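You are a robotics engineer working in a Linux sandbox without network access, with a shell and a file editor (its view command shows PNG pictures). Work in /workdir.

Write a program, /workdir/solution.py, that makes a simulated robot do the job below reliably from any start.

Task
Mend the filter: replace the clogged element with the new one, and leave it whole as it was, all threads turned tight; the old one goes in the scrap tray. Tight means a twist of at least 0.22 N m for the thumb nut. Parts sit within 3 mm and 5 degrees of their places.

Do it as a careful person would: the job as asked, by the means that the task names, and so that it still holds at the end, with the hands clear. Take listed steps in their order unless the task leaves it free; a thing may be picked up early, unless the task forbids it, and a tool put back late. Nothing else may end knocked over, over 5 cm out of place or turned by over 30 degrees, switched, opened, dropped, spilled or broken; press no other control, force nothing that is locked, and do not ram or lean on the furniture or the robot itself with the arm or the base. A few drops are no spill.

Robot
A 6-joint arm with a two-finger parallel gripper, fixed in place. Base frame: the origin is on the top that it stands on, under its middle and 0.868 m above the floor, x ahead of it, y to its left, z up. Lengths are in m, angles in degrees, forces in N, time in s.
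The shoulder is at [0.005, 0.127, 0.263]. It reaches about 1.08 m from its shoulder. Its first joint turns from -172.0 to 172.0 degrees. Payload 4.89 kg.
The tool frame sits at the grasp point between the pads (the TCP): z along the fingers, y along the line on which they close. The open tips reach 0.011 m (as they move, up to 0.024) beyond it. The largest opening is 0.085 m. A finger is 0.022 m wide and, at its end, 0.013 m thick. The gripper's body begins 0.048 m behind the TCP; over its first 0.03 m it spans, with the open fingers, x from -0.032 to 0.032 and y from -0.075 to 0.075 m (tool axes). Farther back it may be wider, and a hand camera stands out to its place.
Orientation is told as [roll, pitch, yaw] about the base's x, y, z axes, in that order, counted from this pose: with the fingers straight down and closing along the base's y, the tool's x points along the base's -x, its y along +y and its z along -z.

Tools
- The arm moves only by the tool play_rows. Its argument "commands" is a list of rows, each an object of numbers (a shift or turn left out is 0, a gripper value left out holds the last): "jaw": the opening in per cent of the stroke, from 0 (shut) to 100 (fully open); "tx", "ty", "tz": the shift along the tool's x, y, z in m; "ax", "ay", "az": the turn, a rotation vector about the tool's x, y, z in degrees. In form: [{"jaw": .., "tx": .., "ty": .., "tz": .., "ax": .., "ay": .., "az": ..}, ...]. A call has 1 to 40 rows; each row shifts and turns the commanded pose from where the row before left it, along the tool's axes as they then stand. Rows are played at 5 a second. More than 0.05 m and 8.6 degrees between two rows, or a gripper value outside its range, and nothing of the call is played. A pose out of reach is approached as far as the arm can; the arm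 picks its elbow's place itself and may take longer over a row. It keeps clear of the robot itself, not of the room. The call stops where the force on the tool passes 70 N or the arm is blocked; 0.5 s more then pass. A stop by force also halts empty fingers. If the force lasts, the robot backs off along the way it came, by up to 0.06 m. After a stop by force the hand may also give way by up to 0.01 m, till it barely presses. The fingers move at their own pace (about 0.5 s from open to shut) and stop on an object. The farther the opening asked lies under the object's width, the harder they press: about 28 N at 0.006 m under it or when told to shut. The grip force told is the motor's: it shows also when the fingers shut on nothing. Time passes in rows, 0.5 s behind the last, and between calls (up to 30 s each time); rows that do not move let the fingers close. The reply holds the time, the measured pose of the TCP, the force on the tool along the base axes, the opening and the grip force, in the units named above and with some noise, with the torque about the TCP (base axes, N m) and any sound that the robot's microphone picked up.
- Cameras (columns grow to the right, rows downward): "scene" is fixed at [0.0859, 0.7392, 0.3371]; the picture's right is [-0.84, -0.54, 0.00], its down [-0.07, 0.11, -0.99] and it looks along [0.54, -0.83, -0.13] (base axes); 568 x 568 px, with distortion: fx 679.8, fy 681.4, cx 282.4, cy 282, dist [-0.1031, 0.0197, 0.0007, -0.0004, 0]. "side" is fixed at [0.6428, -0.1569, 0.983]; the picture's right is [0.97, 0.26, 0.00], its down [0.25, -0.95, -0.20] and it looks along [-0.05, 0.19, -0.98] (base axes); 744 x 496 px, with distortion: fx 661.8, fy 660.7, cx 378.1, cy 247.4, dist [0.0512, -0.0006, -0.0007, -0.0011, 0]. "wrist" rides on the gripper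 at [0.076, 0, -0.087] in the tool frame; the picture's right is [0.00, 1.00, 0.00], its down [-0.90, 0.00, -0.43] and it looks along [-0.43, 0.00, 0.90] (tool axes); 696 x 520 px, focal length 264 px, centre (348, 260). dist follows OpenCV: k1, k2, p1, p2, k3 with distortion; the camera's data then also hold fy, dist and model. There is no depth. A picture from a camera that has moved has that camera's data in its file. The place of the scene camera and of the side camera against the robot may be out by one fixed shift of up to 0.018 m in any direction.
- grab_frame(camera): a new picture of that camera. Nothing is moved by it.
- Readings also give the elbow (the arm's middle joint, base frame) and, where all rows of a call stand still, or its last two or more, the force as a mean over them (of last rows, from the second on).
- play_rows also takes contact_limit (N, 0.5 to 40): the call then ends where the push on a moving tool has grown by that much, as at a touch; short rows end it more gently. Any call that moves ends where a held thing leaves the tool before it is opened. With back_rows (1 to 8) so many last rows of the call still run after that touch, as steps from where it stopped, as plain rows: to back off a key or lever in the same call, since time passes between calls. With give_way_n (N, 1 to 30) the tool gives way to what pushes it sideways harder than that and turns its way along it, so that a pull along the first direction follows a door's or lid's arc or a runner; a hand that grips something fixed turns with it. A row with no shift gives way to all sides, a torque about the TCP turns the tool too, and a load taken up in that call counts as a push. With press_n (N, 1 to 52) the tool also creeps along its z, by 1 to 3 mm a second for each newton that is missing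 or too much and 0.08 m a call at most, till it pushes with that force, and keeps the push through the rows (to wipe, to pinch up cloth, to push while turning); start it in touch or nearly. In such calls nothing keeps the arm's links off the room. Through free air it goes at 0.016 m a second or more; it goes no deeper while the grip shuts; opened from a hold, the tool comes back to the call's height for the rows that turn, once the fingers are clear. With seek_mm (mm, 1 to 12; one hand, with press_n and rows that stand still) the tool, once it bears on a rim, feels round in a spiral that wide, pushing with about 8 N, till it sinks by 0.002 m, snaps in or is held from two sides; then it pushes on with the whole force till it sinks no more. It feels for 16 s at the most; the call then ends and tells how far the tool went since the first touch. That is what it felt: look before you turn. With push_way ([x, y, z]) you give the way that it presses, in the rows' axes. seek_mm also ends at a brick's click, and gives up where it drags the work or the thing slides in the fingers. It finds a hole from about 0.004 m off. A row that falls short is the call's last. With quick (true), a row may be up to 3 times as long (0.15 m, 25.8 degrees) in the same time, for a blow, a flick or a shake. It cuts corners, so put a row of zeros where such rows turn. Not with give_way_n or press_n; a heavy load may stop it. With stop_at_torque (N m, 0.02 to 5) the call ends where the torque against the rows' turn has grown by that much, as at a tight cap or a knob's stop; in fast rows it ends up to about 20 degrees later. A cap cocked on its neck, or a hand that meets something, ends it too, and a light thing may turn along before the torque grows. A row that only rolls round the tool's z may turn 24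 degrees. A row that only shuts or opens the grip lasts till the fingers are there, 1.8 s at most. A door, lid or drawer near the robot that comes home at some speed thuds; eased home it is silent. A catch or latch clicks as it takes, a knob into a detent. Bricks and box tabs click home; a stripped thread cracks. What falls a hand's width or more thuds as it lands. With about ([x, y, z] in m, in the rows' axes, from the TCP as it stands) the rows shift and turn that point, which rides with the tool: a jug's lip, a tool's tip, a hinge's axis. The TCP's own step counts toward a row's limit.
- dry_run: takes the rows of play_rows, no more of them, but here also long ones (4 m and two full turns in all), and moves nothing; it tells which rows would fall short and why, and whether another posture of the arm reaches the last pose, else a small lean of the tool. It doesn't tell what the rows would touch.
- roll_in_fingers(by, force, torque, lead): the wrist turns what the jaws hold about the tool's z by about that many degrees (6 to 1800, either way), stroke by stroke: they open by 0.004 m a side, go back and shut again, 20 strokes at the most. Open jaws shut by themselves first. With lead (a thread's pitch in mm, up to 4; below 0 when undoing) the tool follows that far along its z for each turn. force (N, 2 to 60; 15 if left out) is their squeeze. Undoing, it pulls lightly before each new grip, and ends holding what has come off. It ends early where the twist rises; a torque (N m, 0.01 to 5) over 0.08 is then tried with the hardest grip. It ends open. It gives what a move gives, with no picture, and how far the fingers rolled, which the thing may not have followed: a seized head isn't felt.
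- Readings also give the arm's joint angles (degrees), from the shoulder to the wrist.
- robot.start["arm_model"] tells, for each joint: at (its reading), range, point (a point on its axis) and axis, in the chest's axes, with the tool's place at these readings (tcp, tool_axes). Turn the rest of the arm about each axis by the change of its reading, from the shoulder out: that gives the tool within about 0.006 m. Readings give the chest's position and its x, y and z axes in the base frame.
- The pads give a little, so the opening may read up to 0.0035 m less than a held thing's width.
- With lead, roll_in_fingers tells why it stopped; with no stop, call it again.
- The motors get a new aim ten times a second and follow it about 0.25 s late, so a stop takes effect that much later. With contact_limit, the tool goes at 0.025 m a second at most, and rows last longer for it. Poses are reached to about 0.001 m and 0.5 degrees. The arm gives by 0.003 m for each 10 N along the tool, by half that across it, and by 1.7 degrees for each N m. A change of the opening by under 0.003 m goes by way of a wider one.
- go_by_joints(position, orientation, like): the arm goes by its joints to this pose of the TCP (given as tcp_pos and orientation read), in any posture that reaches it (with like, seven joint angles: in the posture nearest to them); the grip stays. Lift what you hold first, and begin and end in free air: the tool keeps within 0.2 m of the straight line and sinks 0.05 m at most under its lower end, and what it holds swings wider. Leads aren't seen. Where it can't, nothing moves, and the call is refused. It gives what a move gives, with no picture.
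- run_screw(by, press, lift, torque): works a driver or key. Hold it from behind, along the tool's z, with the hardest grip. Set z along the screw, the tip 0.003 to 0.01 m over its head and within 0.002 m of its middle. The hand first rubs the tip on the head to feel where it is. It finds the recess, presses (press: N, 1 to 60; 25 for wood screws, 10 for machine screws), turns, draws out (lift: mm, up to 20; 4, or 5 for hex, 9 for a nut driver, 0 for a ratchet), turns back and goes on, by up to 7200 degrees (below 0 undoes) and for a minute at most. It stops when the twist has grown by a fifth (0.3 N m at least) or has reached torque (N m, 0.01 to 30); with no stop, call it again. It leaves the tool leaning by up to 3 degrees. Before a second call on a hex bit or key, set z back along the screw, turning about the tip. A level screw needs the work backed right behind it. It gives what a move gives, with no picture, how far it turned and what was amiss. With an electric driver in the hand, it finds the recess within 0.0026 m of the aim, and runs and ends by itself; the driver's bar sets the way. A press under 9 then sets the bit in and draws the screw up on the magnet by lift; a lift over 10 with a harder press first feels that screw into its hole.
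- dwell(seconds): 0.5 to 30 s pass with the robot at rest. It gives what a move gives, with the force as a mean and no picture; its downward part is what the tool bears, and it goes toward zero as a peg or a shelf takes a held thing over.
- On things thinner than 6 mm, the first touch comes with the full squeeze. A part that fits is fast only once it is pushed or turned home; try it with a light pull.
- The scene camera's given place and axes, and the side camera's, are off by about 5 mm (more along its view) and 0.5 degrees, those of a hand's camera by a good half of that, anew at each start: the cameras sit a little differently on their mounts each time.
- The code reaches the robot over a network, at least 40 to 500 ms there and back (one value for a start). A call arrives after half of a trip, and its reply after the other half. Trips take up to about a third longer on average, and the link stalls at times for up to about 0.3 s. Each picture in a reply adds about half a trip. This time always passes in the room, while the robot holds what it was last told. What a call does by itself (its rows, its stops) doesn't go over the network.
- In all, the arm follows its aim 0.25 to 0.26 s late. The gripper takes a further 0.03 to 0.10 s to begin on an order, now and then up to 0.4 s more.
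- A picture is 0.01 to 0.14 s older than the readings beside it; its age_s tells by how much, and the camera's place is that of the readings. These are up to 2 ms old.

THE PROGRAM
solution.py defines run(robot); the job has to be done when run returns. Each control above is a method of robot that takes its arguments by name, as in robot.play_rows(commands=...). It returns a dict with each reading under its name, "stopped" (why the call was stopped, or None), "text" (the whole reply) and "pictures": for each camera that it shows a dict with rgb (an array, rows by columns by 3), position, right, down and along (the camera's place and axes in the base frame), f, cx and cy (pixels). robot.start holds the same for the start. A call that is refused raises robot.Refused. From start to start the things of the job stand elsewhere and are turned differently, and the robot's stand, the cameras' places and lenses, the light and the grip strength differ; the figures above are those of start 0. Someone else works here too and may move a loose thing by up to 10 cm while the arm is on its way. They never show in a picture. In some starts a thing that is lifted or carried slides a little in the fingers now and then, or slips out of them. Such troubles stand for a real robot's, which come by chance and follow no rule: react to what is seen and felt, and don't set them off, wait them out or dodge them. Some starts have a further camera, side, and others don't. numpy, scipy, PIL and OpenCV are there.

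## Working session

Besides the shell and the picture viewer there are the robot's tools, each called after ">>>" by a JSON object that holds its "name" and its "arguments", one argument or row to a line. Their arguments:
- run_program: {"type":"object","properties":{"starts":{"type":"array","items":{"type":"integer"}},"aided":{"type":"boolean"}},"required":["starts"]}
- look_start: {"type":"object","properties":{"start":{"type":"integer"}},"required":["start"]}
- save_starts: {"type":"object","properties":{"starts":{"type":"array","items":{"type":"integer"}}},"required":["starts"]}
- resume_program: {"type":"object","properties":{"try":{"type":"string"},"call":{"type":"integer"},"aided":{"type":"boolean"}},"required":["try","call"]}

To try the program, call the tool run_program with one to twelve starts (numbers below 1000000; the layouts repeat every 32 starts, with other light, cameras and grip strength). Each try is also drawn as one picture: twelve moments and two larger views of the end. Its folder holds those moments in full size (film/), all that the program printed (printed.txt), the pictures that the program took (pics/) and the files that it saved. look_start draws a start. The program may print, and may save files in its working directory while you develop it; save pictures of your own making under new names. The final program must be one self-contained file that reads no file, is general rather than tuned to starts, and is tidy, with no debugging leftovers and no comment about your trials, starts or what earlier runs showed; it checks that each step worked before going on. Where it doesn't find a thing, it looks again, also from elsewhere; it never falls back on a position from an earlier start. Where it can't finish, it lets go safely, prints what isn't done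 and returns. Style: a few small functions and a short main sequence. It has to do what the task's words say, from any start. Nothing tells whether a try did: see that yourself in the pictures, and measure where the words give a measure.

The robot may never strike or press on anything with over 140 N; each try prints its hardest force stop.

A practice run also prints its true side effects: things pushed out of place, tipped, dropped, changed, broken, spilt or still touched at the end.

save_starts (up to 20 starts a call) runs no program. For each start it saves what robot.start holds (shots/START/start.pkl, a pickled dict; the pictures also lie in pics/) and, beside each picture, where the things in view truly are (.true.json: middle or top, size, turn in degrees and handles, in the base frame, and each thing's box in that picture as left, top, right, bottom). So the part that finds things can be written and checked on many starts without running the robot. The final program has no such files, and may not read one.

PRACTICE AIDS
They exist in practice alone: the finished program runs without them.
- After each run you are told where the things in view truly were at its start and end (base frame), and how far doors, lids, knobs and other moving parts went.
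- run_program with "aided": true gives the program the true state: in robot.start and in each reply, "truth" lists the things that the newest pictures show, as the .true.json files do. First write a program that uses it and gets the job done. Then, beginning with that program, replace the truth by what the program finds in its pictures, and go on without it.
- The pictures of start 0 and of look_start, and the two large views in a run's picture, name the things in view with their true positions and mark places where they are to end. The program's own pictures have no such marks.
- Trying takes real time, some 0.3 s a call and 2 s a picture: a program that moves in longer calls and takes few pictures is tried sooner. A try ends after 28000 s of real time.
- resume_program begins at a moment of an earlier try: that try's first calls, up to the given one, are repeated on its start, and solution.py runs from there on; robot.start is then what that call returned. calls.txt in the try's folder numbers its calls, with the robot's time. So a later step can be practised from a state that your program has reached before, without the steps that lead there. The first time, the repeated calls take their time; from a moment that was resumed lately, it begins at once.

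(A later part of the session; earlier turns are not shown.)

View /workdir/pics/all_scene1.png

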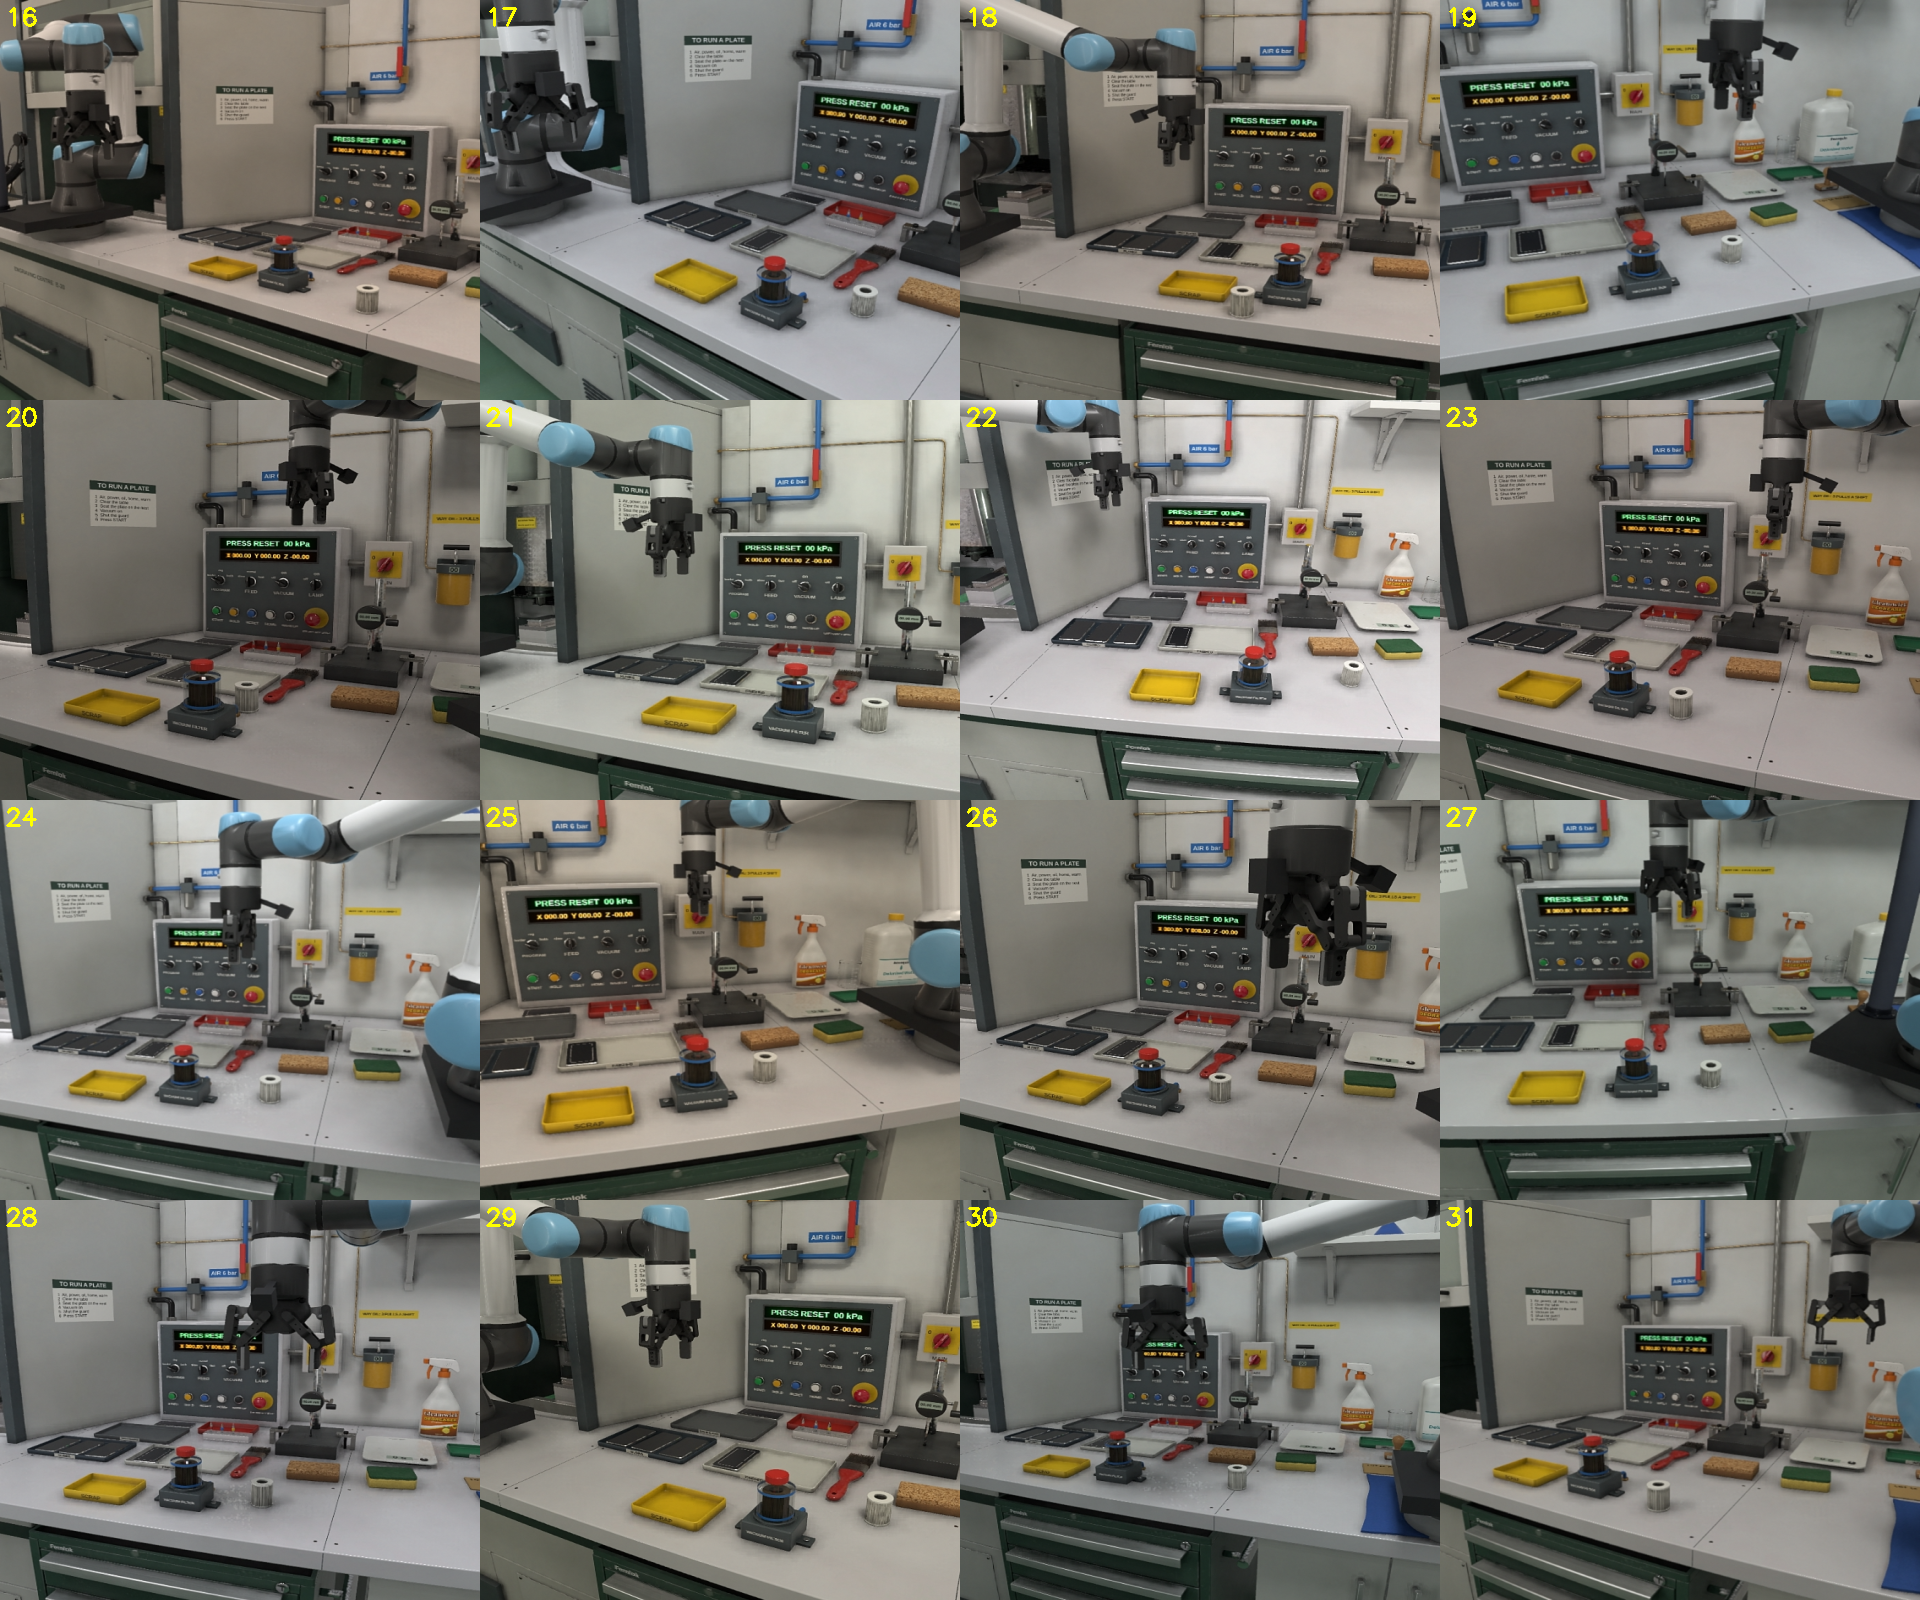

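```bash
cd /workdir; mkdir -p dev; cat > dev/base.py <<'E'
import numpy as np, cv2, pickle, time
from scipy.spatial.transform import Rotation as Rot
R0 = np.diag([-1., 1., -1.])
def rot_of(r): return Rot.from_euler('xyz', r['orientation'], degrees=True).as_matrix() @ R0
def down(yaw, pitch=0, roll=0): return Rot.from_euler('xyz', [roll, pitch, yaw], degrees=True).as_matrix() @ R0
class Arm:
    def __init__(s, robot):
        s.r = robot; s.last = robot.start
    @property
    def p(s): return np.array(s.last['tcp_pos'])
    @property
    def R(s): return rot_of(s.last)
    def call(s, name, **k):
        s.last = getattr(s.r, name)(**k)
        print(name, {a: b for a, b in k.items() if a != 'commands'}, len(k.get('commands', [])), '|', s.last['text'].replace('\n', ' ; '), list(s.last.get('pictures', {})))
        return s.last
    def rows(s, p, R, step=0.04, turn=8):
        p0, Ra = s.p, s.R
        rv = Rot.from_matrix(Ra.T @ R).as_rotvec()
        n = int(max(1, np.ceil(np.linalg.norm(p - p0) / step), np.ceil(np.degrees(np.linalg.norm(rv)) / turn)))
        out = []
        for i in range(n):
            d = (Ra @ Rot.from_rotvec(rv * i / n).as_matrix()).T @ (p - p0) / n
            out.append(dict(zip(['tx', 'ty', 'tz', 'ax', 'ay', 'az'], map(float, [*d, *np.degrees(rv / n)]))))
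        return out
    def go(s, p, R=None, step=0.04, jaw=None, **k):
        rows = s.rows(np.array(p, float), s.R if R is None else R, step)
        if jaw is not None: rows[0]['jaw'] = jaw
        for i in range(0, len(rows), 40):
            s.call('play_rows', commands=rows[i:i + 40], **k)
        return s.last
    def jaw(s, v): return s.call('play_rows', commands=[{'jaw': v}, {}])
    def snap(s, name, cam='wrist'):
        r = s.r.grab_frame(camera=cam)
        pickle.dump(r, open(name + '.pkl', 'wb'))
        cv2.imwrite(name + '.png', r['pictures'][cam]['rgb'][..., ::-1])
        return r
E
cat > dev/p1.py <<'E'
def run(robot):
    print(robot.start.keys()); print(robot.start.get('arm_model')); print([m for m in dir(robot) if not m.startswith('_')])
    T = {t['name']: t for t in robot.start['truth']}
    a = Arm(robot)
    c = np.array(T['thumb nut']['centre']); c[2] = 0
    a.go(c + [0, 0, 0.25], down(0))
    r = a.snap('a1'); print(r.keys(), r['text'])
    a.go(c + [0, 0, 0.16], down(0))
    a.snap('a2')
    for i in range(5): a.call('dwell', seconds=0.5)
    a.go(c + [-0.06, 0, 0.14], down(0, -20))
    a.snap('a3')
    a.go(c + [0, 0, 0.18], down(0))
    a.go(c + [0, 0, 0.118], down(0))
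    a.snap('a4')
    a.jaw(0)
    a.snap('a5')
    a.call('roll_in_fingers', by=-1800, lead=-1.25, force=25)
    a.snap('a6'); a.snap('a6s', 'scene')
E
cat dev/base.py dev/p1.py > solution.py
```

```text
(no output)
```

>>> {"name": "run_program", "arguments": {
  "starts": [0],
  "aided": true
}}

```text
start 0: the program ran to its end; ended at 59 s after 19 calls; force stops 0; side effects: none; picture: runs/004_start0/film.png
truly, at the start (base frame, m): element middle [0.543, 0.017, 0.027], turned 57.0 degrees; filter bowl middle [0.7, -0.015, 0.073], turned 180.0 degrees; thumb nut middle [0.7, -0.015, 0.116], turned 180.0 degrees; clogged element middle [0.7, -0.015, 0.067], turned 180.0 degrees; scrap tray top [0.87, -0.01, 0.004], turned 180.0 degrees
truly, at the end (base frame, m): element middle [0.543, 0.017, 0.027], turned 57.0 degrees; filter bowl middle [0.7, -0.015, 0.073], turned -178.0 degrees; thumb nut middle [0.7, -0.015, 0.117], turned -178.0 degrees; clogged element middle [0.7, -0.015, 0.067], turned 180.0 degrees; scrap tray top [0.87, -0.01, 0.004], turned 180.0 degrees; scrap tray middle [0.87, -0.01, 0.011], turned 180.0 degrees; outfeed tray middle [0.81, -0.25, 0.007], turned 180.0 degrees; top tool cabinet drawer middle [0.715, -0.042, -0.169], slid to 0.0 (shut 0.0, open 0.375); chip brush middle [0.655, -0.275, 0.008], turned -90.0 degrees; sanding block middle [0.5, -0.23, 0.015], turned -176.0 degrees; engraved plate middle [0.885, -0.25, 0.008], turned -179.0 degrees; second tool cabinet drawer middle [0.715, -0.042, -0.268], slid to 0.0 (shut 0.0, open 0.375); black plate middle [1.016, -0.25, 0.008], turned -180.0 degrees; sponge middle [0.34, -0.23, 0.016]
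truly, parts that move: top tool cabinet drawer slides from 0 (shut) to 375 (open) mm: 0 at the start, 0 to 0 on the way, 0 at the end; second tool cabinet drawer slides from 0 (shut) to 375 (open) mm: 0 at the start, 0 to 0 on the way, 0 at the end; gauge lift lever turns from 0 (shut) to 50 (open) degrees: -0 at the start, -0 to -0 on the way, -0 at the end; gauge plunger slides from 0 (shut) to 26 (open) mm: -0 at the start, -0 to -0 on the way, -0 at the end
1.0]] []
play_rows {} 3 | time: 12.8 ; tcp_pos: [0.6401, -0.0156, 0.1401] ; orientation: [-0.1, -20.4, -0.1] ; force: [0.3, 0.4, 0.1] ; ft_torque: [0.02, 0.04, 0.02] ; finger_gap: 0.0852 ; grip_force: 0.0 ; joint angles: [-17.4, 22.2, 0.0, 123.2, 165.0, 84.1, -16.4] ; elbow: [0.2147, -0.0411, 0.6569] ; joints allow a turn about the tool's z of: [190.0, -150.0] ; chest position: [-0.0001, -0.0005, 0.2634] ; chest axes: [[1.0, 0.0, 0.0], [0.0, 1.0, 0.0], [0.0, 0.0, 1.0]] []
play_rows {} 3 | time: 14.2 ; tcp_pos: [0.699, -0.0147, 0.1803] ; orientation: [0.2, -0.1, -0.2] ; force: [1.0, -0.9, -0.2] ; ft_torque: [-0.02, 0.04, -0.01] ; finger_gap: 0.0852 ; grip_force: 0.1 ; joint angles: [-13.5, 27.8, 0.0, 95.7, 123.5, 89.7, -13.4] ; elbow: [0.2536, -0.0383, 0.6374] ; joints allow a turn about the tool's z of: [180.0, -160.0] ; chest position: [-0.0001, -0.0005, 0.2634] ; chest axes: [[1.0, 0.0, 0.0], [0.0, 1.0, 0.0], [0.0, 0.0, 1.0]] []
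play_rows {} 2 | time: 15.2 ; tcp_pos: [0.6992, -0.014, 0.1181] ; orientation: [0.1, 0.3, 0.5] ; force: [-0.5, -0.7, 0.4] ; ft_torque: [-0.04, -0.05, 0.03] ; finger_gap: 0.0852 ; grip_force: 0.1 ; joint angles: [-13.4, 33.1, 0.0, 98.3, 131.2, 89.9, -13.8] ; elbow: [0.2886, -0.0441, 0.6184] ; joints allow a turn about the tool's z of: [180.0, -160.0] ; chest position: [-0.0001, -0.0005, 0.2634] ; chest axes: [[1.0, 0.0, 0.0], [0.0, 1.0, 0.0], [0.0, 0.0, 1.0]] []
play_rows {} 2 | time: 17.2 ; tcp_pos: [0.6996, -0.0139, 0.1185] ; orientation: [0.1, -0.1, 0.4] ; force: [2.0, -3.1, 3.5] ; mean force: [1.02, -2.42, 1.83] ; ft_torque: [0.4, 0.1, 0.23] ; finger_gap: 0.0537 ; grip_force: 27.3 ; joint angles: [-13.5, 33.0, 0.0, 98.4, 131.4, 89.9, -13.9] ; elbow: [0.2872, -0.0471, 0.6199] ; joints allow a turn about the tool's z of: [180.0, -160.0] ; chest position: [-0.0001, -0.0005, 0.2634] ; chest axes: [[1.0, 0.0, 0.0], [0.0, 1.0, 0.0], [0.0, 0.0, 1.0]] []
roll_in_fingers {'by': -1800, 'lead': -1.25, 'force': 25} 0 | time: 58.6 ; tcp_pos: [0.6999, -0.0133, 0.1226] ; orientation: [0.0, 0.0, -63.4] ; force: [-0.5, 0.3, 0.4] ; mean force: [0.07, 0.26, -0.05] ; ft_torque: [0.02, 0.02, -0.01] ; finger_gap: 0.0686 ; grip_force: 0.1 ; joint angles: [-13.4, 32.6, 0.0, 98.3, 130.9, 90.0, 50.1] ; elbow: [0.2844, -0.0455, 0.6212] ; chest position: [-0.0001, -0.0005, 0.2634] ; chest axes: [[1.0, 0.0, 0.0], [0.0, 1.0, 0.0], [0.0, 0.0, 1.0]] ; fingers rolled: -176.0 ; strokes: 6 ; stopped: it turns too hard, or the strokes slip, at about 1.25 N m []
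```

```bash
cd /workdir/runs/004_start0; ls . pics film; head -c 5000 printed.txt; cat calls.txt | cut -c1-200
```

```text
.:
a1.pkl
a1.png
a2.pkl
a2.png
a3.pkl
a3.png
a4.pkl
a4.png
a5.pkl
a5.png
a6.pkl
a6.png
a6s.pkl
a6s.png
calls.txt
film
film.png
pics
printed.txt
solution.py

film:
00_0s.png
01_6s.png
02_6s.png
03_12s.png
04_12s.png
05_17s.png
06_17s.png
07_59s.png
08_59s.png
09_59s.png
10_59s.png
11_59s.png

pics:
000_scene.json
000_scene.png
000_side.json
000_side.png
000_wrist.json
000_wrist.png
002_wrist.json
002_wrist.png
005_wrist.json
005_wrist.png
013_wrist.json
013_wrist.png
016_wrist.json
016_wrist.png
019_wrist.json
019_wrist.png
022_wrist.json
022_wrist.png
023_scene.json
023_scene.png
dict_keys(['stopped', 'text', 'time', 'tcp_pos', 'orientation', 'force', 'ft_torque', 'finger_gap', 'grip_force', 'joint angles', 'elbow', 'chest position', 'chest axes', 'truth', 'pictures', 'arm_model'])
{'at': [23.26, 10.21, 0.0, 96.86, 107.05, 89.95, 23.26], 'range': [[-170.0, 170.0], [-95.0, 112.0], [0.0, 0.0], [2.0, 164.0], [-66.0, 273.0], [-170.0, 170.0], [-175.0, 175.0]], 'point': [[0.06, 0.0, 0.0], [0.0055, 0.1268, 0.0], [0.0055, 0.1268, 0.0], [0.1265, 0.0362, 0.4183], [0.4707, 0.1842, 0.3032], [0.4206, 0.3009, 0.3032], [0.5124, 0.3404, 0.2031]], 'axis': [[0.0, 0.0, 1.0], [-0.3949, 0.9187, 0.0], [0.0, 0.0, 0.0], [-0.3949, 0.9187, 0.0], [0.3949, -0.9187, 0.0], [-0.9187, -0.3949, 0.0005], [-0.0008, 0.0006, -1.0]], 'slides': [False, False, False, False, False, False, False], 'tcp': [0.5122, 0.3405, 0.0611], 'tool_axes': [[-1.0, 0.0, 0.0008], [0.0, 1.0, 0.0006], [-0.0008, 0.0006, -1.0]]}
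['Refused', 'start']
play_rows {} 11 | time: 3.6 ; tcp_pos: [0.7, -0.0152, 0.2501] ; orientation: [0.0, 0.1, 0.0] ; force: [0.3, -0.8, 0.4] ; ft_torque: [0.0, 0.01, 0.03] ; finger_gap: 0.0852 ; grip_force: 0.1 ; joint angles: [-13.4, 23.3, 0.0, 90.9, 114.1, 90.0, -13.4] ; elbow: [0.2255, -0.0313, 0.6533] ; joints allow a turn about the tool's z of: [180.0, -160.0] ; chest position: [-0.0001, -0.0005, 0.2634] ; chest axes: [[1.0, 0.0, 0.0], [0.0, 1.0, 0.0], [0.0, 0.0, 1.0]] []
dict_keys(['stopped', 'text', 'taken', 'truth', 'pictures']) taken
play_rows {} 3 | time: 5.8 ; tcp_pos: [0.7018, -0.0145, 0.1597] ; orientation: [0.0, 0.1, 0.0] ; force: [-0.6, 0.3, 0.2] ; ft_torque: [-0.01, 0.02, 0.01] ; finger_gap: 0.0852 ; grip_force: 0.0 ; joint angles: [-13.3, 29.5, 0.0, 96.4, 125.8, 90.0, -13.3] ; elbow: [0.2656, -0.0414, 0.6327] ; joints allow a turn about the tool's z of: [180.0, -160.0] ; chest position: [-0.0001, -0.0005, 0.2634] ; chest axes: [[1.0, 0.0, 0.0], [0.0, 1.0, 0.0], [0.0, 0.0, 1.0]] []
dwell {'seconds': 0.5} 0 | time: 7.2 ; tcp_pos: [0.7018, -0.0145, 0.1597] ; orientation: [0.0, 0.1, 0.0] ; force: [0.0, -0.4, 0.1] ; mean force: [-0.15, 0.04, 0.15] ; ft_torque: [-0.03, 0.02, 0.0] ; finger_gap: 0.0852 ; grip_force: 0.1 ; joint angles: [-13.3, 29.5, 0.0, 96.4, 125.9, 90.0, -13.3] ; elbow: [0.2656, -0.0414, 0.6327] ; chest position: [-0.0001, -0.0005, 0.2634] ; chest axes: [[1.0, 0.0, 0.0], [0.0, 1.0, 0.0], [0.0, 0.0, 1.0]] []
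dwell {'seconds': 0.5} 0 | time: 8.3 ; tcp_pos: [0.7018, -0.0145, 0.1597] ; orientation: [0.0, 0.1, 0.0] ; force: [-0.5, -0.7, -0.3] ; mean force: [0.15, 0.15, -0.07] ; ft_torque: [-0.05, 0.03, 0.01] ; finger_gap: 0.0852 ; grip_force: 0.3 ; joint angles: [-13.3, 29.5, 0.0, 96.4, 125.8, 90.0, -13.3] ; elbow: [0.2656, -0.0414, 0.6327] ; chest position: [-0.0001, -0.0005, 0.2634] ; chest axes: [[1.0, 0.0, 0.0], [0.0, 1.0, 0.0], [0.0, 0.0, 1.0]] []
dwell {'seconds': 0.5} 0 | time: 9.4 ; tcp_pos: [0.7018, -0.0145, 0.1597] ; orientation: [0.0, 0.1, 0.0] ; force: [0.6, 0.3, -1.0] ; mean force: [0.23, 0.14, -0.18] ; ft_torque: [-0.01, 0.02, 0.02] ; finger_gap: 0.0852 ; grip_force: 0.1 ; joint angles: [-13.3, 29.5, 0.0, 96.4, 125.8, 90.0, -13.3] ; elbow: [0.2656, -0.0414, 0.6327] ; chest position: [-0.0001, -0.0005, 0.2634] ; chest axes: [[1.0, 0.0, 0.0], [0.0, 1.0, 0.0], [0.0, 0.0, 1.0]] []
dwell {'seconds': 0.5} 0 | time: 10.5 ; tcp_pos: [0.7018, -0.0145, 0.1597] ; orientation: [0.0, 0.1, 0.0] ; force: [0.0, 1.1, -0.6] ; mean force: [0.16, -0.11, 0.03] ; ft_torque: [0.01, -0.01, -0.03] ; finger_gap: 0.0852 ; grip_force: 0.1 ; joint angles: [-13.3, 29.5, 0.0, 96.4, 125.8, 90.0, -13.3] ; elbow: [0.2656, -0.0414, 0.6327] ; chest position: [-0.0001, -0.0005, 0.2634] ; chest axes: [[1.0, 0.0, 0.0], [0.0, 1.0, 0.0], [0.0, 0.0, 1.0]] []
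dwell {'seconds': 0.5} 0 | time: 11.6 ; tcp_pos: [0.7018, -0.0145, 0.1597] ; orientation: [0.0, 0.1, 0.0] ; force: [0.1, 1.3, -0.7] ; mean force: [0.31, 0.01, 0.06] ; ft_torque: [0.03, -0.01, 0.02] ; finger_gap: 0.0852 ; grip_force: 0.0 ; joint angles: [-13.3, 29.5, 0.0, 96.4, 125.8, 90.0, -13.3] ; elbow: [0.2656, -0.0414, 0.6327] ; chest position: [-0.0001, -0.0005, 0.2634] ; chest axes: [[1.0, 0.0, 0.0], [0.0, 1.0, 0.0], [0.0, 0.0, 1.0]] []
play_rows {} 3 | time: 12.8 ; tcp_pos: [0.6401, -0.0156, 0.1401] ; orientation: [-0.1, -20.4, -0.1] ; force: [0.3, 0.4, 0.1] ; ft_torque: [0.02, 0.04, 0.02] ; finger_gap: 0.0852 ; grip_force: 0.0 ; joint angles: [-17.4, 22.2, 0.0, 123.2, 165.0, 84.1, -16.4] ; elbow: [0.2147, -0.0411, 0.6569] ; joints allow a turn about the tool's z of: [190.0, -150.0] ; chest position: [-0.0001, -0.0005, 0.2634] ; chest axes: [[1.0, 0.0, 0.0], [0.0, 1.0, 0.0], [0.0, 0.0, 1.0]] []
play_rows {} 3 | time: 14.2 ; tcp_pos: [0.699, -0.0147, 0.1803] ; orientation: [0.2, -0.1, -0.2] ; force: [1.0, -0.9, -0.2] ; ft_torque: [-0.02, 0.04, -0.01] ; finger_gap: 0.0852 ; grip_force: 0.1 ; joint angles: [-13.5, 27.8, 0.0, 95.7, 123.5, 89.7, -13.4] ; elbow: [0.2536, -0.0383, 0.6374] ; joints allow a turn about the tool's z of: [180.0, -160.0] ; chest position: [-0.1 3.6 s play_rows
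2 3.8 s grab_frame
3 5.8 s play_rows
4 6.0 s grab_frame
5 7.2 s dwell
6 8.3 s dwell
7 9.4 s dwell
8 10.5 s dwell
9 11.6 s dwell
10 12.8 s play_rows
11 12.9 s grab_frame
12 14.2 s play_rows
13 15.2 s play_rows
14 15.3 s grab_frame
15 17.2 s play_rows
16 17.3 s grab_frame
17 58.6 s roll_in_fingers
18 58.7 s grab_frame
19 58.9 s grab_frame
```

View /workdir/runs/004_start0/film.png

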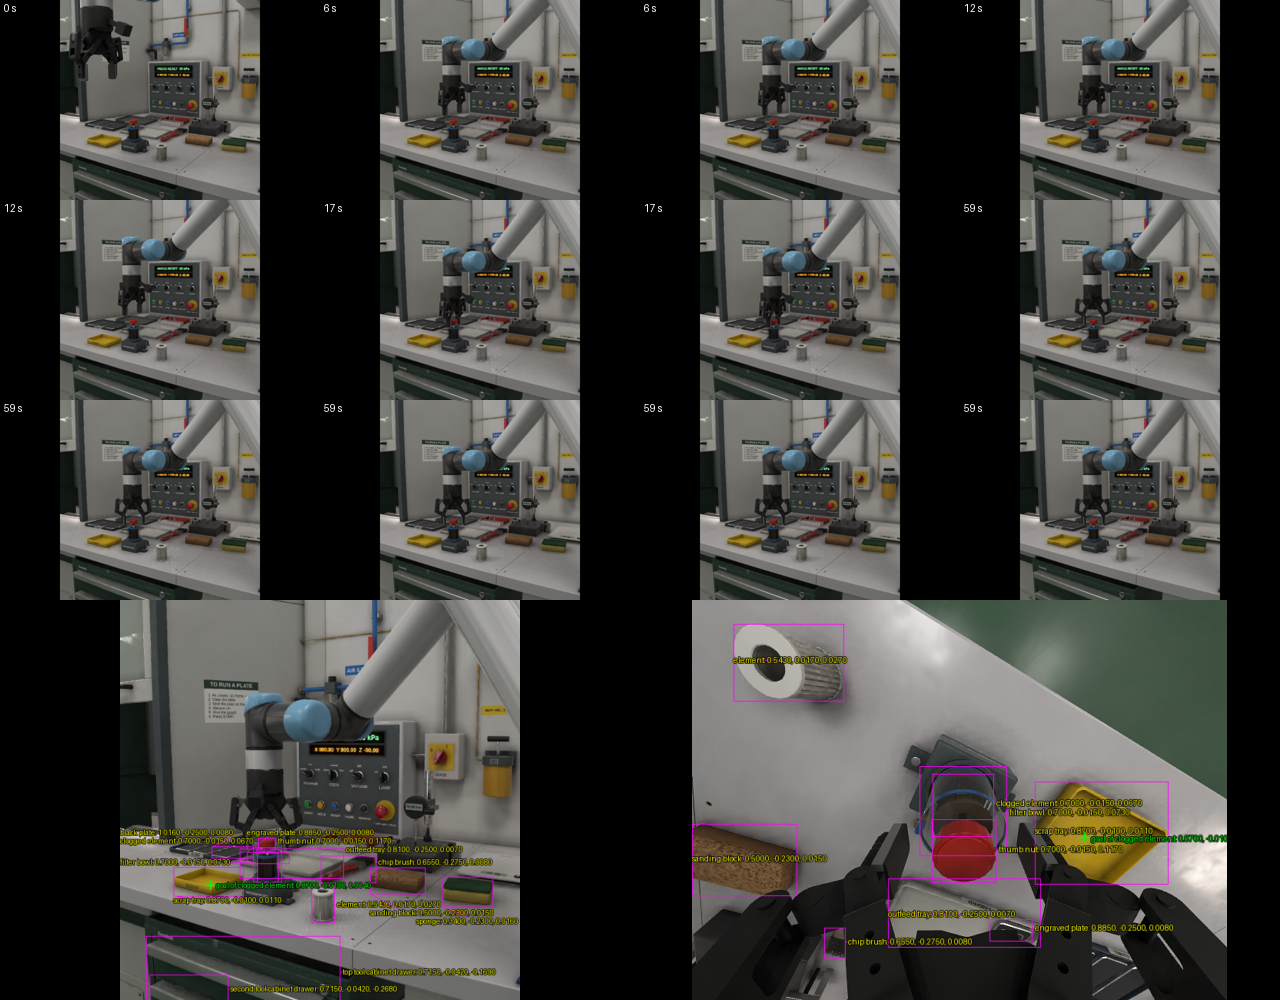

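```bash
cd /workdir/runs/004_start0; python3 - <<'E'
import cv2, numpy as np
ims=[cv2.imread(f'a{i}.png') for i in (1,2,3,4)]
cv2.imwrite('/workdir/pics/m.png',np.vstack([np.hstack(ims[:2]),np.hstack(ims[2:])]))
s=cv2.imread('/workdir/shots/29/pics/000_scene.png'); s2=cv2.imread('/workdir/shots/11/pics/000_scene.png')
import json
o=[]
for k in (29,11,25):
    s=cv2.imread(f'/workdir/shots/{k}/pics/000_scene.png')
    b=[t for t in json.load(open(f'/workdir/shots/{k}/pics/000_scene.true.json'))['things'] if t['name']=='filter bowl'][0]['box']
    cx,cy=(b[0]+b[2])//2,(b[1]+b[3])//2
    o.append(cv2.resize(s[cy-60:cy+80,cx-60:cx+60],None,fx=5,fy=5,interpolation=cv2.INTER_CUBIC))
cv2.imwrite('/workdir/pics/m2.png',np.hstack(o))
E
```

```text
(no output)
```

View /workdir/pics/m.png

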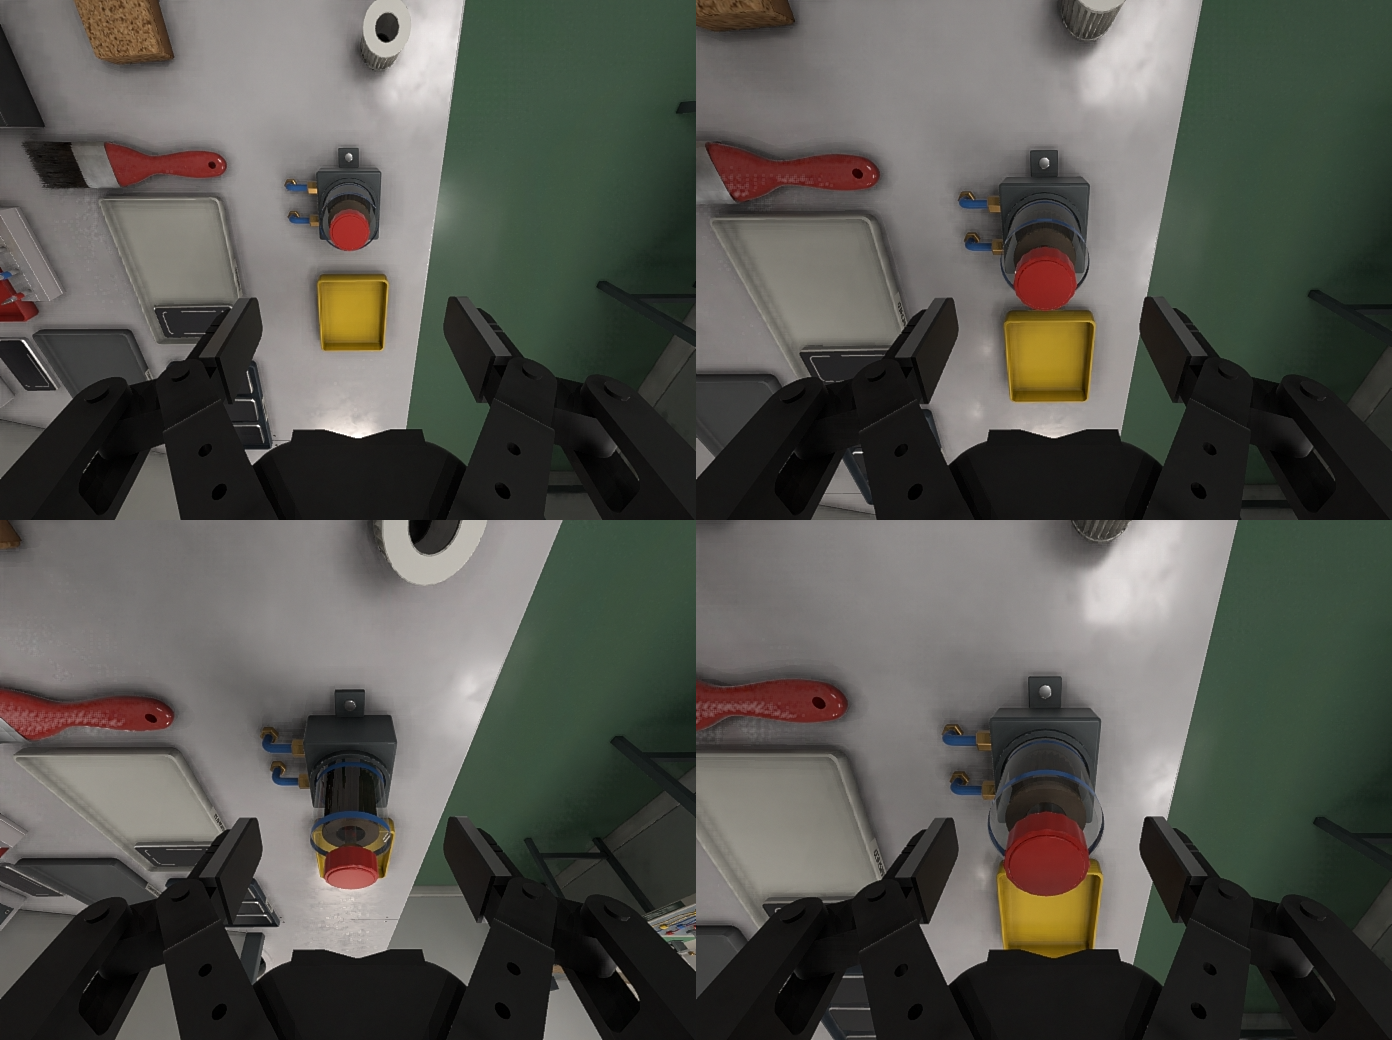

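View /workdir/pics/m2.png

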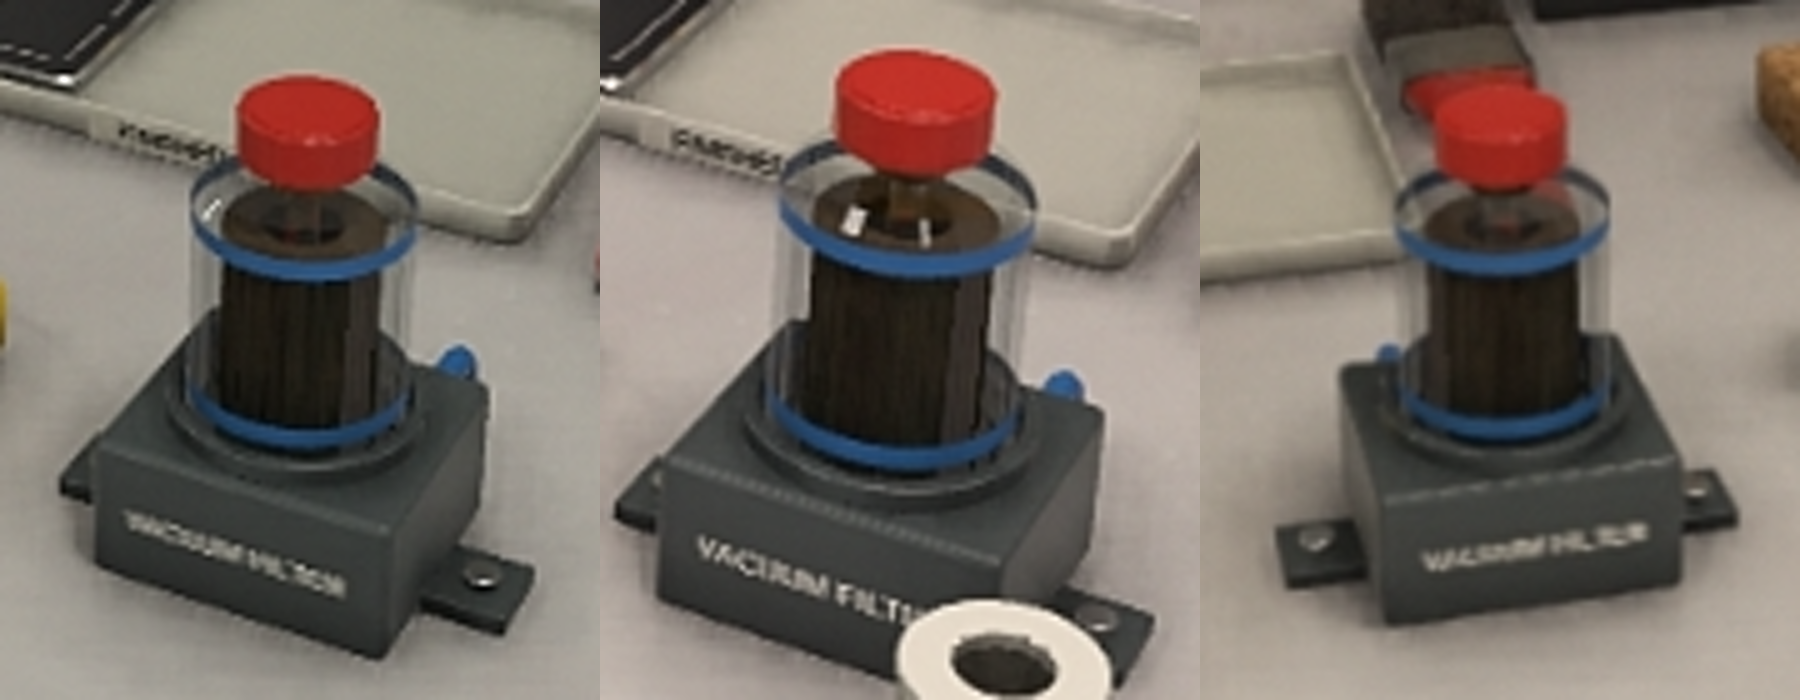

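```bash
cd /workdir; python3 - <<'E'
s=open('dev/base.py').read()
s=s.replace("""        print(name, {a: b for a, b in k.items() if a != 'commands'}, len(k.get('commands', [])), '|', s.last['text'].replace('\\n', ' ; '), list(s.last.get('pictures', {})))""",
"""        print(name, {a: b for a, b in k.items() if a != 'commands'}, len(k.get('commands', [])), '|', ' ; '.join(l for l in s.last['text'].split('\\n') if not l.startswith(('chest', 'elbow', 'joint'))))""")
s=s.replace("""        return r
""","""        print('   TRUTH', name, [(t['name'], t.get('centre'), t.get('yaw'), t.get('tilt'), t.get('foot_top_z')) for t in r.get('truth', []) if t['name'] in ('thumb nut', 'filter bowl', 'element', 'clogged element')])
        return r
""")
open('dev/base.py','w').write(s)
E
cat > dev/p2.py <<'E'
def run(robot):
    T = {t['name']: t for t in robot.start['truth']}
    a = Arm(robot)
    c = np.array(T['thumb nut']['centre']); c[2] = 0
    a.go(c + [0, 0, 0.20], down(0), jaw=60)
    a.go(c + [0, 0, 0.133], down(0), step=0.015)
    a.go(c + [0, 0, 0.133], down(0))
    a.jaw(0)
    a.snap('a1')
    for i in range(4):
        r = a.call('roll_in_fingers', by=-1800, lead=-1.25, force=25)
        print(r.keys())
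        a.snap(f'b{i}')
        if r['grip_force'] > 3: break
    a.go(a.p + [0, 0, 0.04], step=0.01)
    a.snap('c0'); a.snap('c0s', 'scene')
E
cat dev/base.py dev/p2.py > solution.py
```

```text
(no output)
```

>>> {"name": "run_program", "arguments": {
  "starts": [25],
  "aided": true
}}

```text
start 25: the program ran to its end; ended at 194 s after 14 calls; force stops 0; side effects: filter knob is still touched; picture: runs/005_start25/film.png
truly, at the start (base frame, m): element middle [0.471, 0.035, 0.027], turned 149.0 degrees; filter bowl middle [0.6, 0.085, 0.073], turned -180.0 degrees; thumb nut middle [0.6, 0.085, 0.116], turned -180.0 degrees; clogged element middle [0.6, 0.085, 0.067], turned -180.0 degrees; scrap tray top [0.77, 0.09, 0.004], turned -180.0 degrees; gauge lift lever middle [0.392, -0.321, 0.148], turned to -0.0 degrees (shut 0.0, open 50.0); gauge plunger middle [0.44, -0.34, 0.069], slid to -0.0 (shut 0.0, open 0.026); emergency stop middle [0.617, -0.501, 0.1], slid to 0.0 (shut 0.0, open 0.008); engraving bit middle [0.654, -0.36, 0.032], turned -180.0 degrees; engraving bit middle [0.686, -0.36, 0.032], turned -180.0 degrees; chip brush middle [0.555, -0.175, 0.008], turned -90.0 degrees; bit block middle [0.67, -0.36, 0.012], turned -180.0 degrees; engraving bit middle [0.718, -0.36, 0.032], turned -180.0 degrees; sanding block middle [0.4, -0.13, 0.015], turned -176.0 degrees; reject tray middle [0.695, -0.445, 0.01], turned -180.0 degrees; outfeed tray middle [0.71, -0.15, 0.007], turned 180.0 degrees
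truly, at the end (base frame, m): element middle [0.471, 0.035, 0.027], turned 149.0 degrees; filter bowl middle [0.6, 0.085, 0.073], turned -180.0 degrees; thumb nut middle [0.6, 0.085, 0.169], turned -39.0 degrees; clogged element middle [0.6, 0.085, 0.067], turned -180.0 degrees; scrap tray top [0.77, 0.09, 0.004], turned -180.0 degrees; scrap tray middle [0.77, 0.09, 0.011], turned -180.0 degrees; outfeed tray middle [0.71, -0.15, 0.007], turned 180.0 degrees; chip brush middle [0.555, -0.175, 0.008], turned -90.0 degrees; sanding block middle [0.4, -0.13, 0.015], turned -176.0 degrees; engraved plate middle [0.785, -0.15, 0.008], turned -179.0 degrees; top tool cabinet drawer middle [0.615, 0.059, -0.169], slid to 0.0 (shut 0.0, open 0.375); black plate middle [0.916, -0.15, 0.008], turned -179.0 degrees
truly, parts that move: gauge lift lever turns from 0 (shut) to 50 (open) degrees: -0 at the start, -0 to -0 on the way, -0 at the end; gauge plunger slides from 0 (shut) to 26 (open) mm: -0 at the start, -0 to -0 on the way, -0 at the end; emergency stop slides from 0 (shut) to 8 (open) mm: 0 at the start, 0 to 0 on the way, 0 at the end; top tool cabinet drawer slides from 0 (shut) to 375 (open) mm: 0 at the start, 0 to 0 on the way, 0 at the end; second tool cabinet drawer slides from 0 (shut) to 375 (open) mm: 0 at the start, 0 to 0 on the way, 0 at the end
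thumb nut', [0.6, 0.085, 0.12], -30.0, 0, [0.109, 0.13]), ('clogged element', [0.6, 0.085, 0.067], -180.0, 0, [0.04, 0.094])]
roll_in_fingers {'by': -1800, 'lead': -1.25, 'force': 25} 0 | time: 146.2 ; tcp_pos: [0.6002, 0.085, 0.1382] ; orientation: [-0.2, 0.4, 151.2] ; force: [0.1, -0.1, 0.5] ; mean force: [-0.25, 0.13, -0.09] ; ft_torque: [0.0, 0.0, -0.02] ; finger_gap: 0.0501 ; grip_force: 0.1 ; fingers rolled: -900.0 ; strokes: 6
dict_keys(['stopped', 'text', 'time', 'tcp_pos', 'orientation', 'force', 'mean force', 'ft_torque', 'finger_gap', 'grip_force', 'joint angles', 'elbow', 'chest position', 'chest axes', 'fingers rolled', 'strokes', 'truth', 'pictures'])
   TRUTH b1 [('element', [0.471, 0.035, 0.027], 149.0, 0, [0.0, 0.054]), ('filter bowl', [0.6, 0.085, 0.073], -180.0, 0, [0.04, 0.106]), ('thumb nut', [0.6, 0.085, 0.123], 151.0, 0, [0.112, 0.133]), ('clogged element', [0.6, 0.085, 0.067], -180.0, 0, [0.04, 0.094])]
roll_in_fingers {'by': -1800, 'lead': -1.25, 'force': 25} 0 | time: 191.3 ; tcp_pos: [0.6008, 0.0846, 0.1466] ; orientation: [-0.2, -0.3, 141.1] ; force: [1.7, 1.5, -0.6] ; ft_torque: [0.0, -0.03, -0.02] ; finger_gap: 0.0329 ; grip_force: 35.0 ; fingers rolled: -530.0 ; strokes: 4 ; stopped: it has come off its thread and is still held
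dict_keys(['stopped', 'text', 'time', 'tcp_pos', 'orientation', 'force', 'ft_torque', 'finger_gap', 'grip_force', 'joint angles', 'elbow', 'chest position', 'chest axes', 'fingers rolled', 'strokes', 'truth', 'pictures'])
   TRUTH b2 [('element', [0.471, 0.035, 0.027], 149.0, 0, [0.0, 0.054]), ('filter bowl', [0.6, 0.085, 0.073], -180.0, 0, [0.04, 0.106]), ('thumb nut', [0.6, 0.085, 0.129], -39.0, 0, [0.119, 0.14]), ('clogged element', [0.6, 0.085, 0.067], -180.0, 0, [0.04, 0.094])]
play_rows {} 5 | time: 193.2 ; tcp_pos: [0.5998, 0.0843, 0.1853] ; orientation: [-0.2, -0.4, 141.1] ; force: [0.1, -0.1, -1.3] ; ft_torque: [-0.01, -0.01, 0.0] ; finger_gap: 0.0329 ; grip_force: 36.1
   TRUTH c0 [('element', [0.471, 0.035, 0.027], 149.0, 0, [0.0, 0.054]), ('filter bowl', [0.6, 0.085, 0.073], -180.0, 0, [0.04, 0.106]), ('thumb nut', [0.6, 0.085, 0.169], -39.0, 0, [0.159, 0.18]), ('clogged element', [0.6, 0.085, 0.067], -180.0, 0, [0.04, 0.094])]
   TRUTH c0s [('element', [0.471, 0.035, 0.027], 149.0, 0, [0.0, 0.054]), ('filter bowl', [0.6, 0.085, 0.073], -180.0, 0, [0.04, 0.106]), ('thumb nut', [0.6, 0.085, 0.169], -39.0, 0, [0.159, 0.18]), ('clogged element', [0.6, 0.085, 0.067], -180.0, 0, [0.04, 0.094])]
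```

```bash
cd /workdir/runs/005_start25; grep -v '^dict' printed.txt | cut -c1-330 | head -12; cat calls.txt; python3 - <<'E'
import cv2, numpy as np
ims=[cv2.imread(f'{i}.png') for i in ('a1','c0')]
s=cv2.imread('c0s.png')
cv2.imwrite('/workdir/pics/m.png',np.vstack([np.hstack(ims),cv2.resize(s[200:420,150:440],(1392,1056),interpolation=cv2.INTER_CUBIC)]))
E
```

```text
play_rows {} 11 | time: 3.0 ; tcp_pos: [0.6004, 0.0838, 0.2015] ; orientation: [-0.2, 0.0, -0.1] ; force: [-0.6, 0.5, 0.1] ; ft_torque: [-0.03, -0.04, -0.04] ; finger_gap: 0.0508 ; grip_force: 0.1
play_rows {} 5 | time: 4.7 ; tcp_pos: [0.5994, 0.087, 0.1321] ; orientation: [-0.1, 0.0, -0.1] ; force: [-1.0, -0.5, -0.5] ; ft_torque: [0.02, 0.05, -0.04] ; finger_gap: 0.0508 ; grip_force: 0.1
play_rows {} 1 | time: 5.5 ; tcp_pos: [0.5991, 0.0845, 0.1331] ; orientation: [0.5, -0.1, 0.5] ; force: [0.1, 0.2, -0.9] ; ft_torque: [-0.02, 0.03, 0.0] ; finger_gap: 0.0508 ; grip_force: 0.0
play_rows {} 2 | time: 6.8 ; tcp_pos: [0.5991, 0.0845, 0.1336] ; orientation: [0.5, -0.1, 0.5] ; force: [0.6, 1.5, -0.3] ; mean force: [0.01, 0.06, 0.6] ; ft_torque: [-0.02, 0.08, 0.04] ; finger_gap: 0.0329 ; grip_force: 35.6
   TRUTH a1 [('element', [0.471, 0.035, 0.027], 149.0, 0, [0.0, 0.054]), ('filter bowl', [0.6, 0.085, 0.073], -180.0, 0, [0.04, 0.106]), ('thumb nut', [0.6, 0.085, 0.116], -180.0, 0, [0.106, 0.127]), ('clogged element', [0.6, 0.085, 0.067], -180.0, 0, [0.04, 0.094])]
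roll_in_fingers {'by': -1800, 'lead': -1.25, 'force': 25} 0 | time: 71.8 ; tcp_pos: [0.5997, 0.0843, 0.1361] ; orientation: [0.8, -0.4, 150.8] ; force: [-0.4, 0.3, -0.1] ; mean force: [0.03, 0.12, -0.17] ; ft_torque: [0.02, 0.0, 0.04] ; finger_gap: 0.0493 ; grip_force: 0.0 ; fingers rolled: -870.0 ; strokes: 6
   TRUTH b0 [('element', [0.471, 0.035, 0.027], 149.0, 0, [0.0, 0.054]), ('filter bowl', [0.6, 0.085, 0.073], -180.0, 0, [0.04, 0.106]), ('thumb nut', [0.6, 0.085, 0.12], -30.0, 0, [0.109, 0.13]), ('clogged element', [0.6, 0.085, 0.067], -180.0, 0, [0.04, 0.094])]
roll_in_fingers {'by': -1800, 'lead': -1.25, 'force': 25} 0 | time: 146.2 ; tcp_pos: [0.6002, 0.085, 0.1382] ; orientation: [-0.2, 0.4, 151.2] ; force: [0.1, -0.1, 0.5] ; mean force: [-0.25, 0.13, -0.09] ; ft_torque: [0.0, 0.0, -0.02] ; finger_gap: 0.0501 ; grip_force: 0.1 ; fingers rolled: -900.0 ; strokes: 6
   TRUTH b1 [('element', [0.471, 0.035, 0.027], 149.0, 0, [0.0, 0.054]), ('filter bowl', [0.6, 0.085, 0.073], -180.0, 0, [0.04, 0.106]), ('thumb nut', [0.6, 0.085, 0.123], 151.0, 0, [0.112, 0.133]), ('clogged element', [0.6, 0.085, 0.067], -180.0, 0, [0.04, 0.094])]
roll_in_fingers {'by': -1800, 'lead': -1.25, 'force': 25} 0 | time: 191.3 ; tcp_pos: [0.6008, 0.0846, 0.1466] ; orientation: [-0.2, -0.3, 141.1] ; force: [1.7, 1.5, -0.6] ; ft_torque: [0.0, -0.03, -0.02] ; finger_gap: 0.0329 ; grip_force: 35.0 ; fingers rolled: -530.0 ; strokes: 4 ; stopped: it has come off its thread and is sti
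   TRUTH b2 [('element', [0.471, 0.035, 0.027], 149.0, 0, [0.0, 0.054]), ('filter bowl', [0.6, 0.085, 0.073], -180.0, 0, [0.04, 0.106]), ('thumb nut', [0.6, 0.085, 0.129], -39.0, 0, [0.119, 0.14]), ('clogged element', [0.6, 0.085, 0.067], -180.0, 0, [0.04, 0.094])]
play_rows {} 5 | time: 193.2 ; tcp_pos: [0.5998, 0.0843, 0.1853] ; orientation: [-0.2, -0.4, 141.1] ; force: [0.1, -0.1, -1.3] ; ft_torque: [-0.01, -0.01, 0.0] ; finger_gap: 0.0329 ; grip_force: 36.1
1 3.0 s play_rows
2 4.7 s play_rows
3 5.5 s play_rows
4 6.8 s play_rows
5 6.9 s grab_frame
6 71.8 s roll_in_fingers
7 71.9 s grab_frame
8 146.2 s roll_in_fingers
9 146.3 s grab_frame
10 191.3 s roll_in_fingers
11 191.4 s grab_frame
12 193.2 s play_rows
13 193.3 s grab_frame
14 193.6 s grab_frame
```

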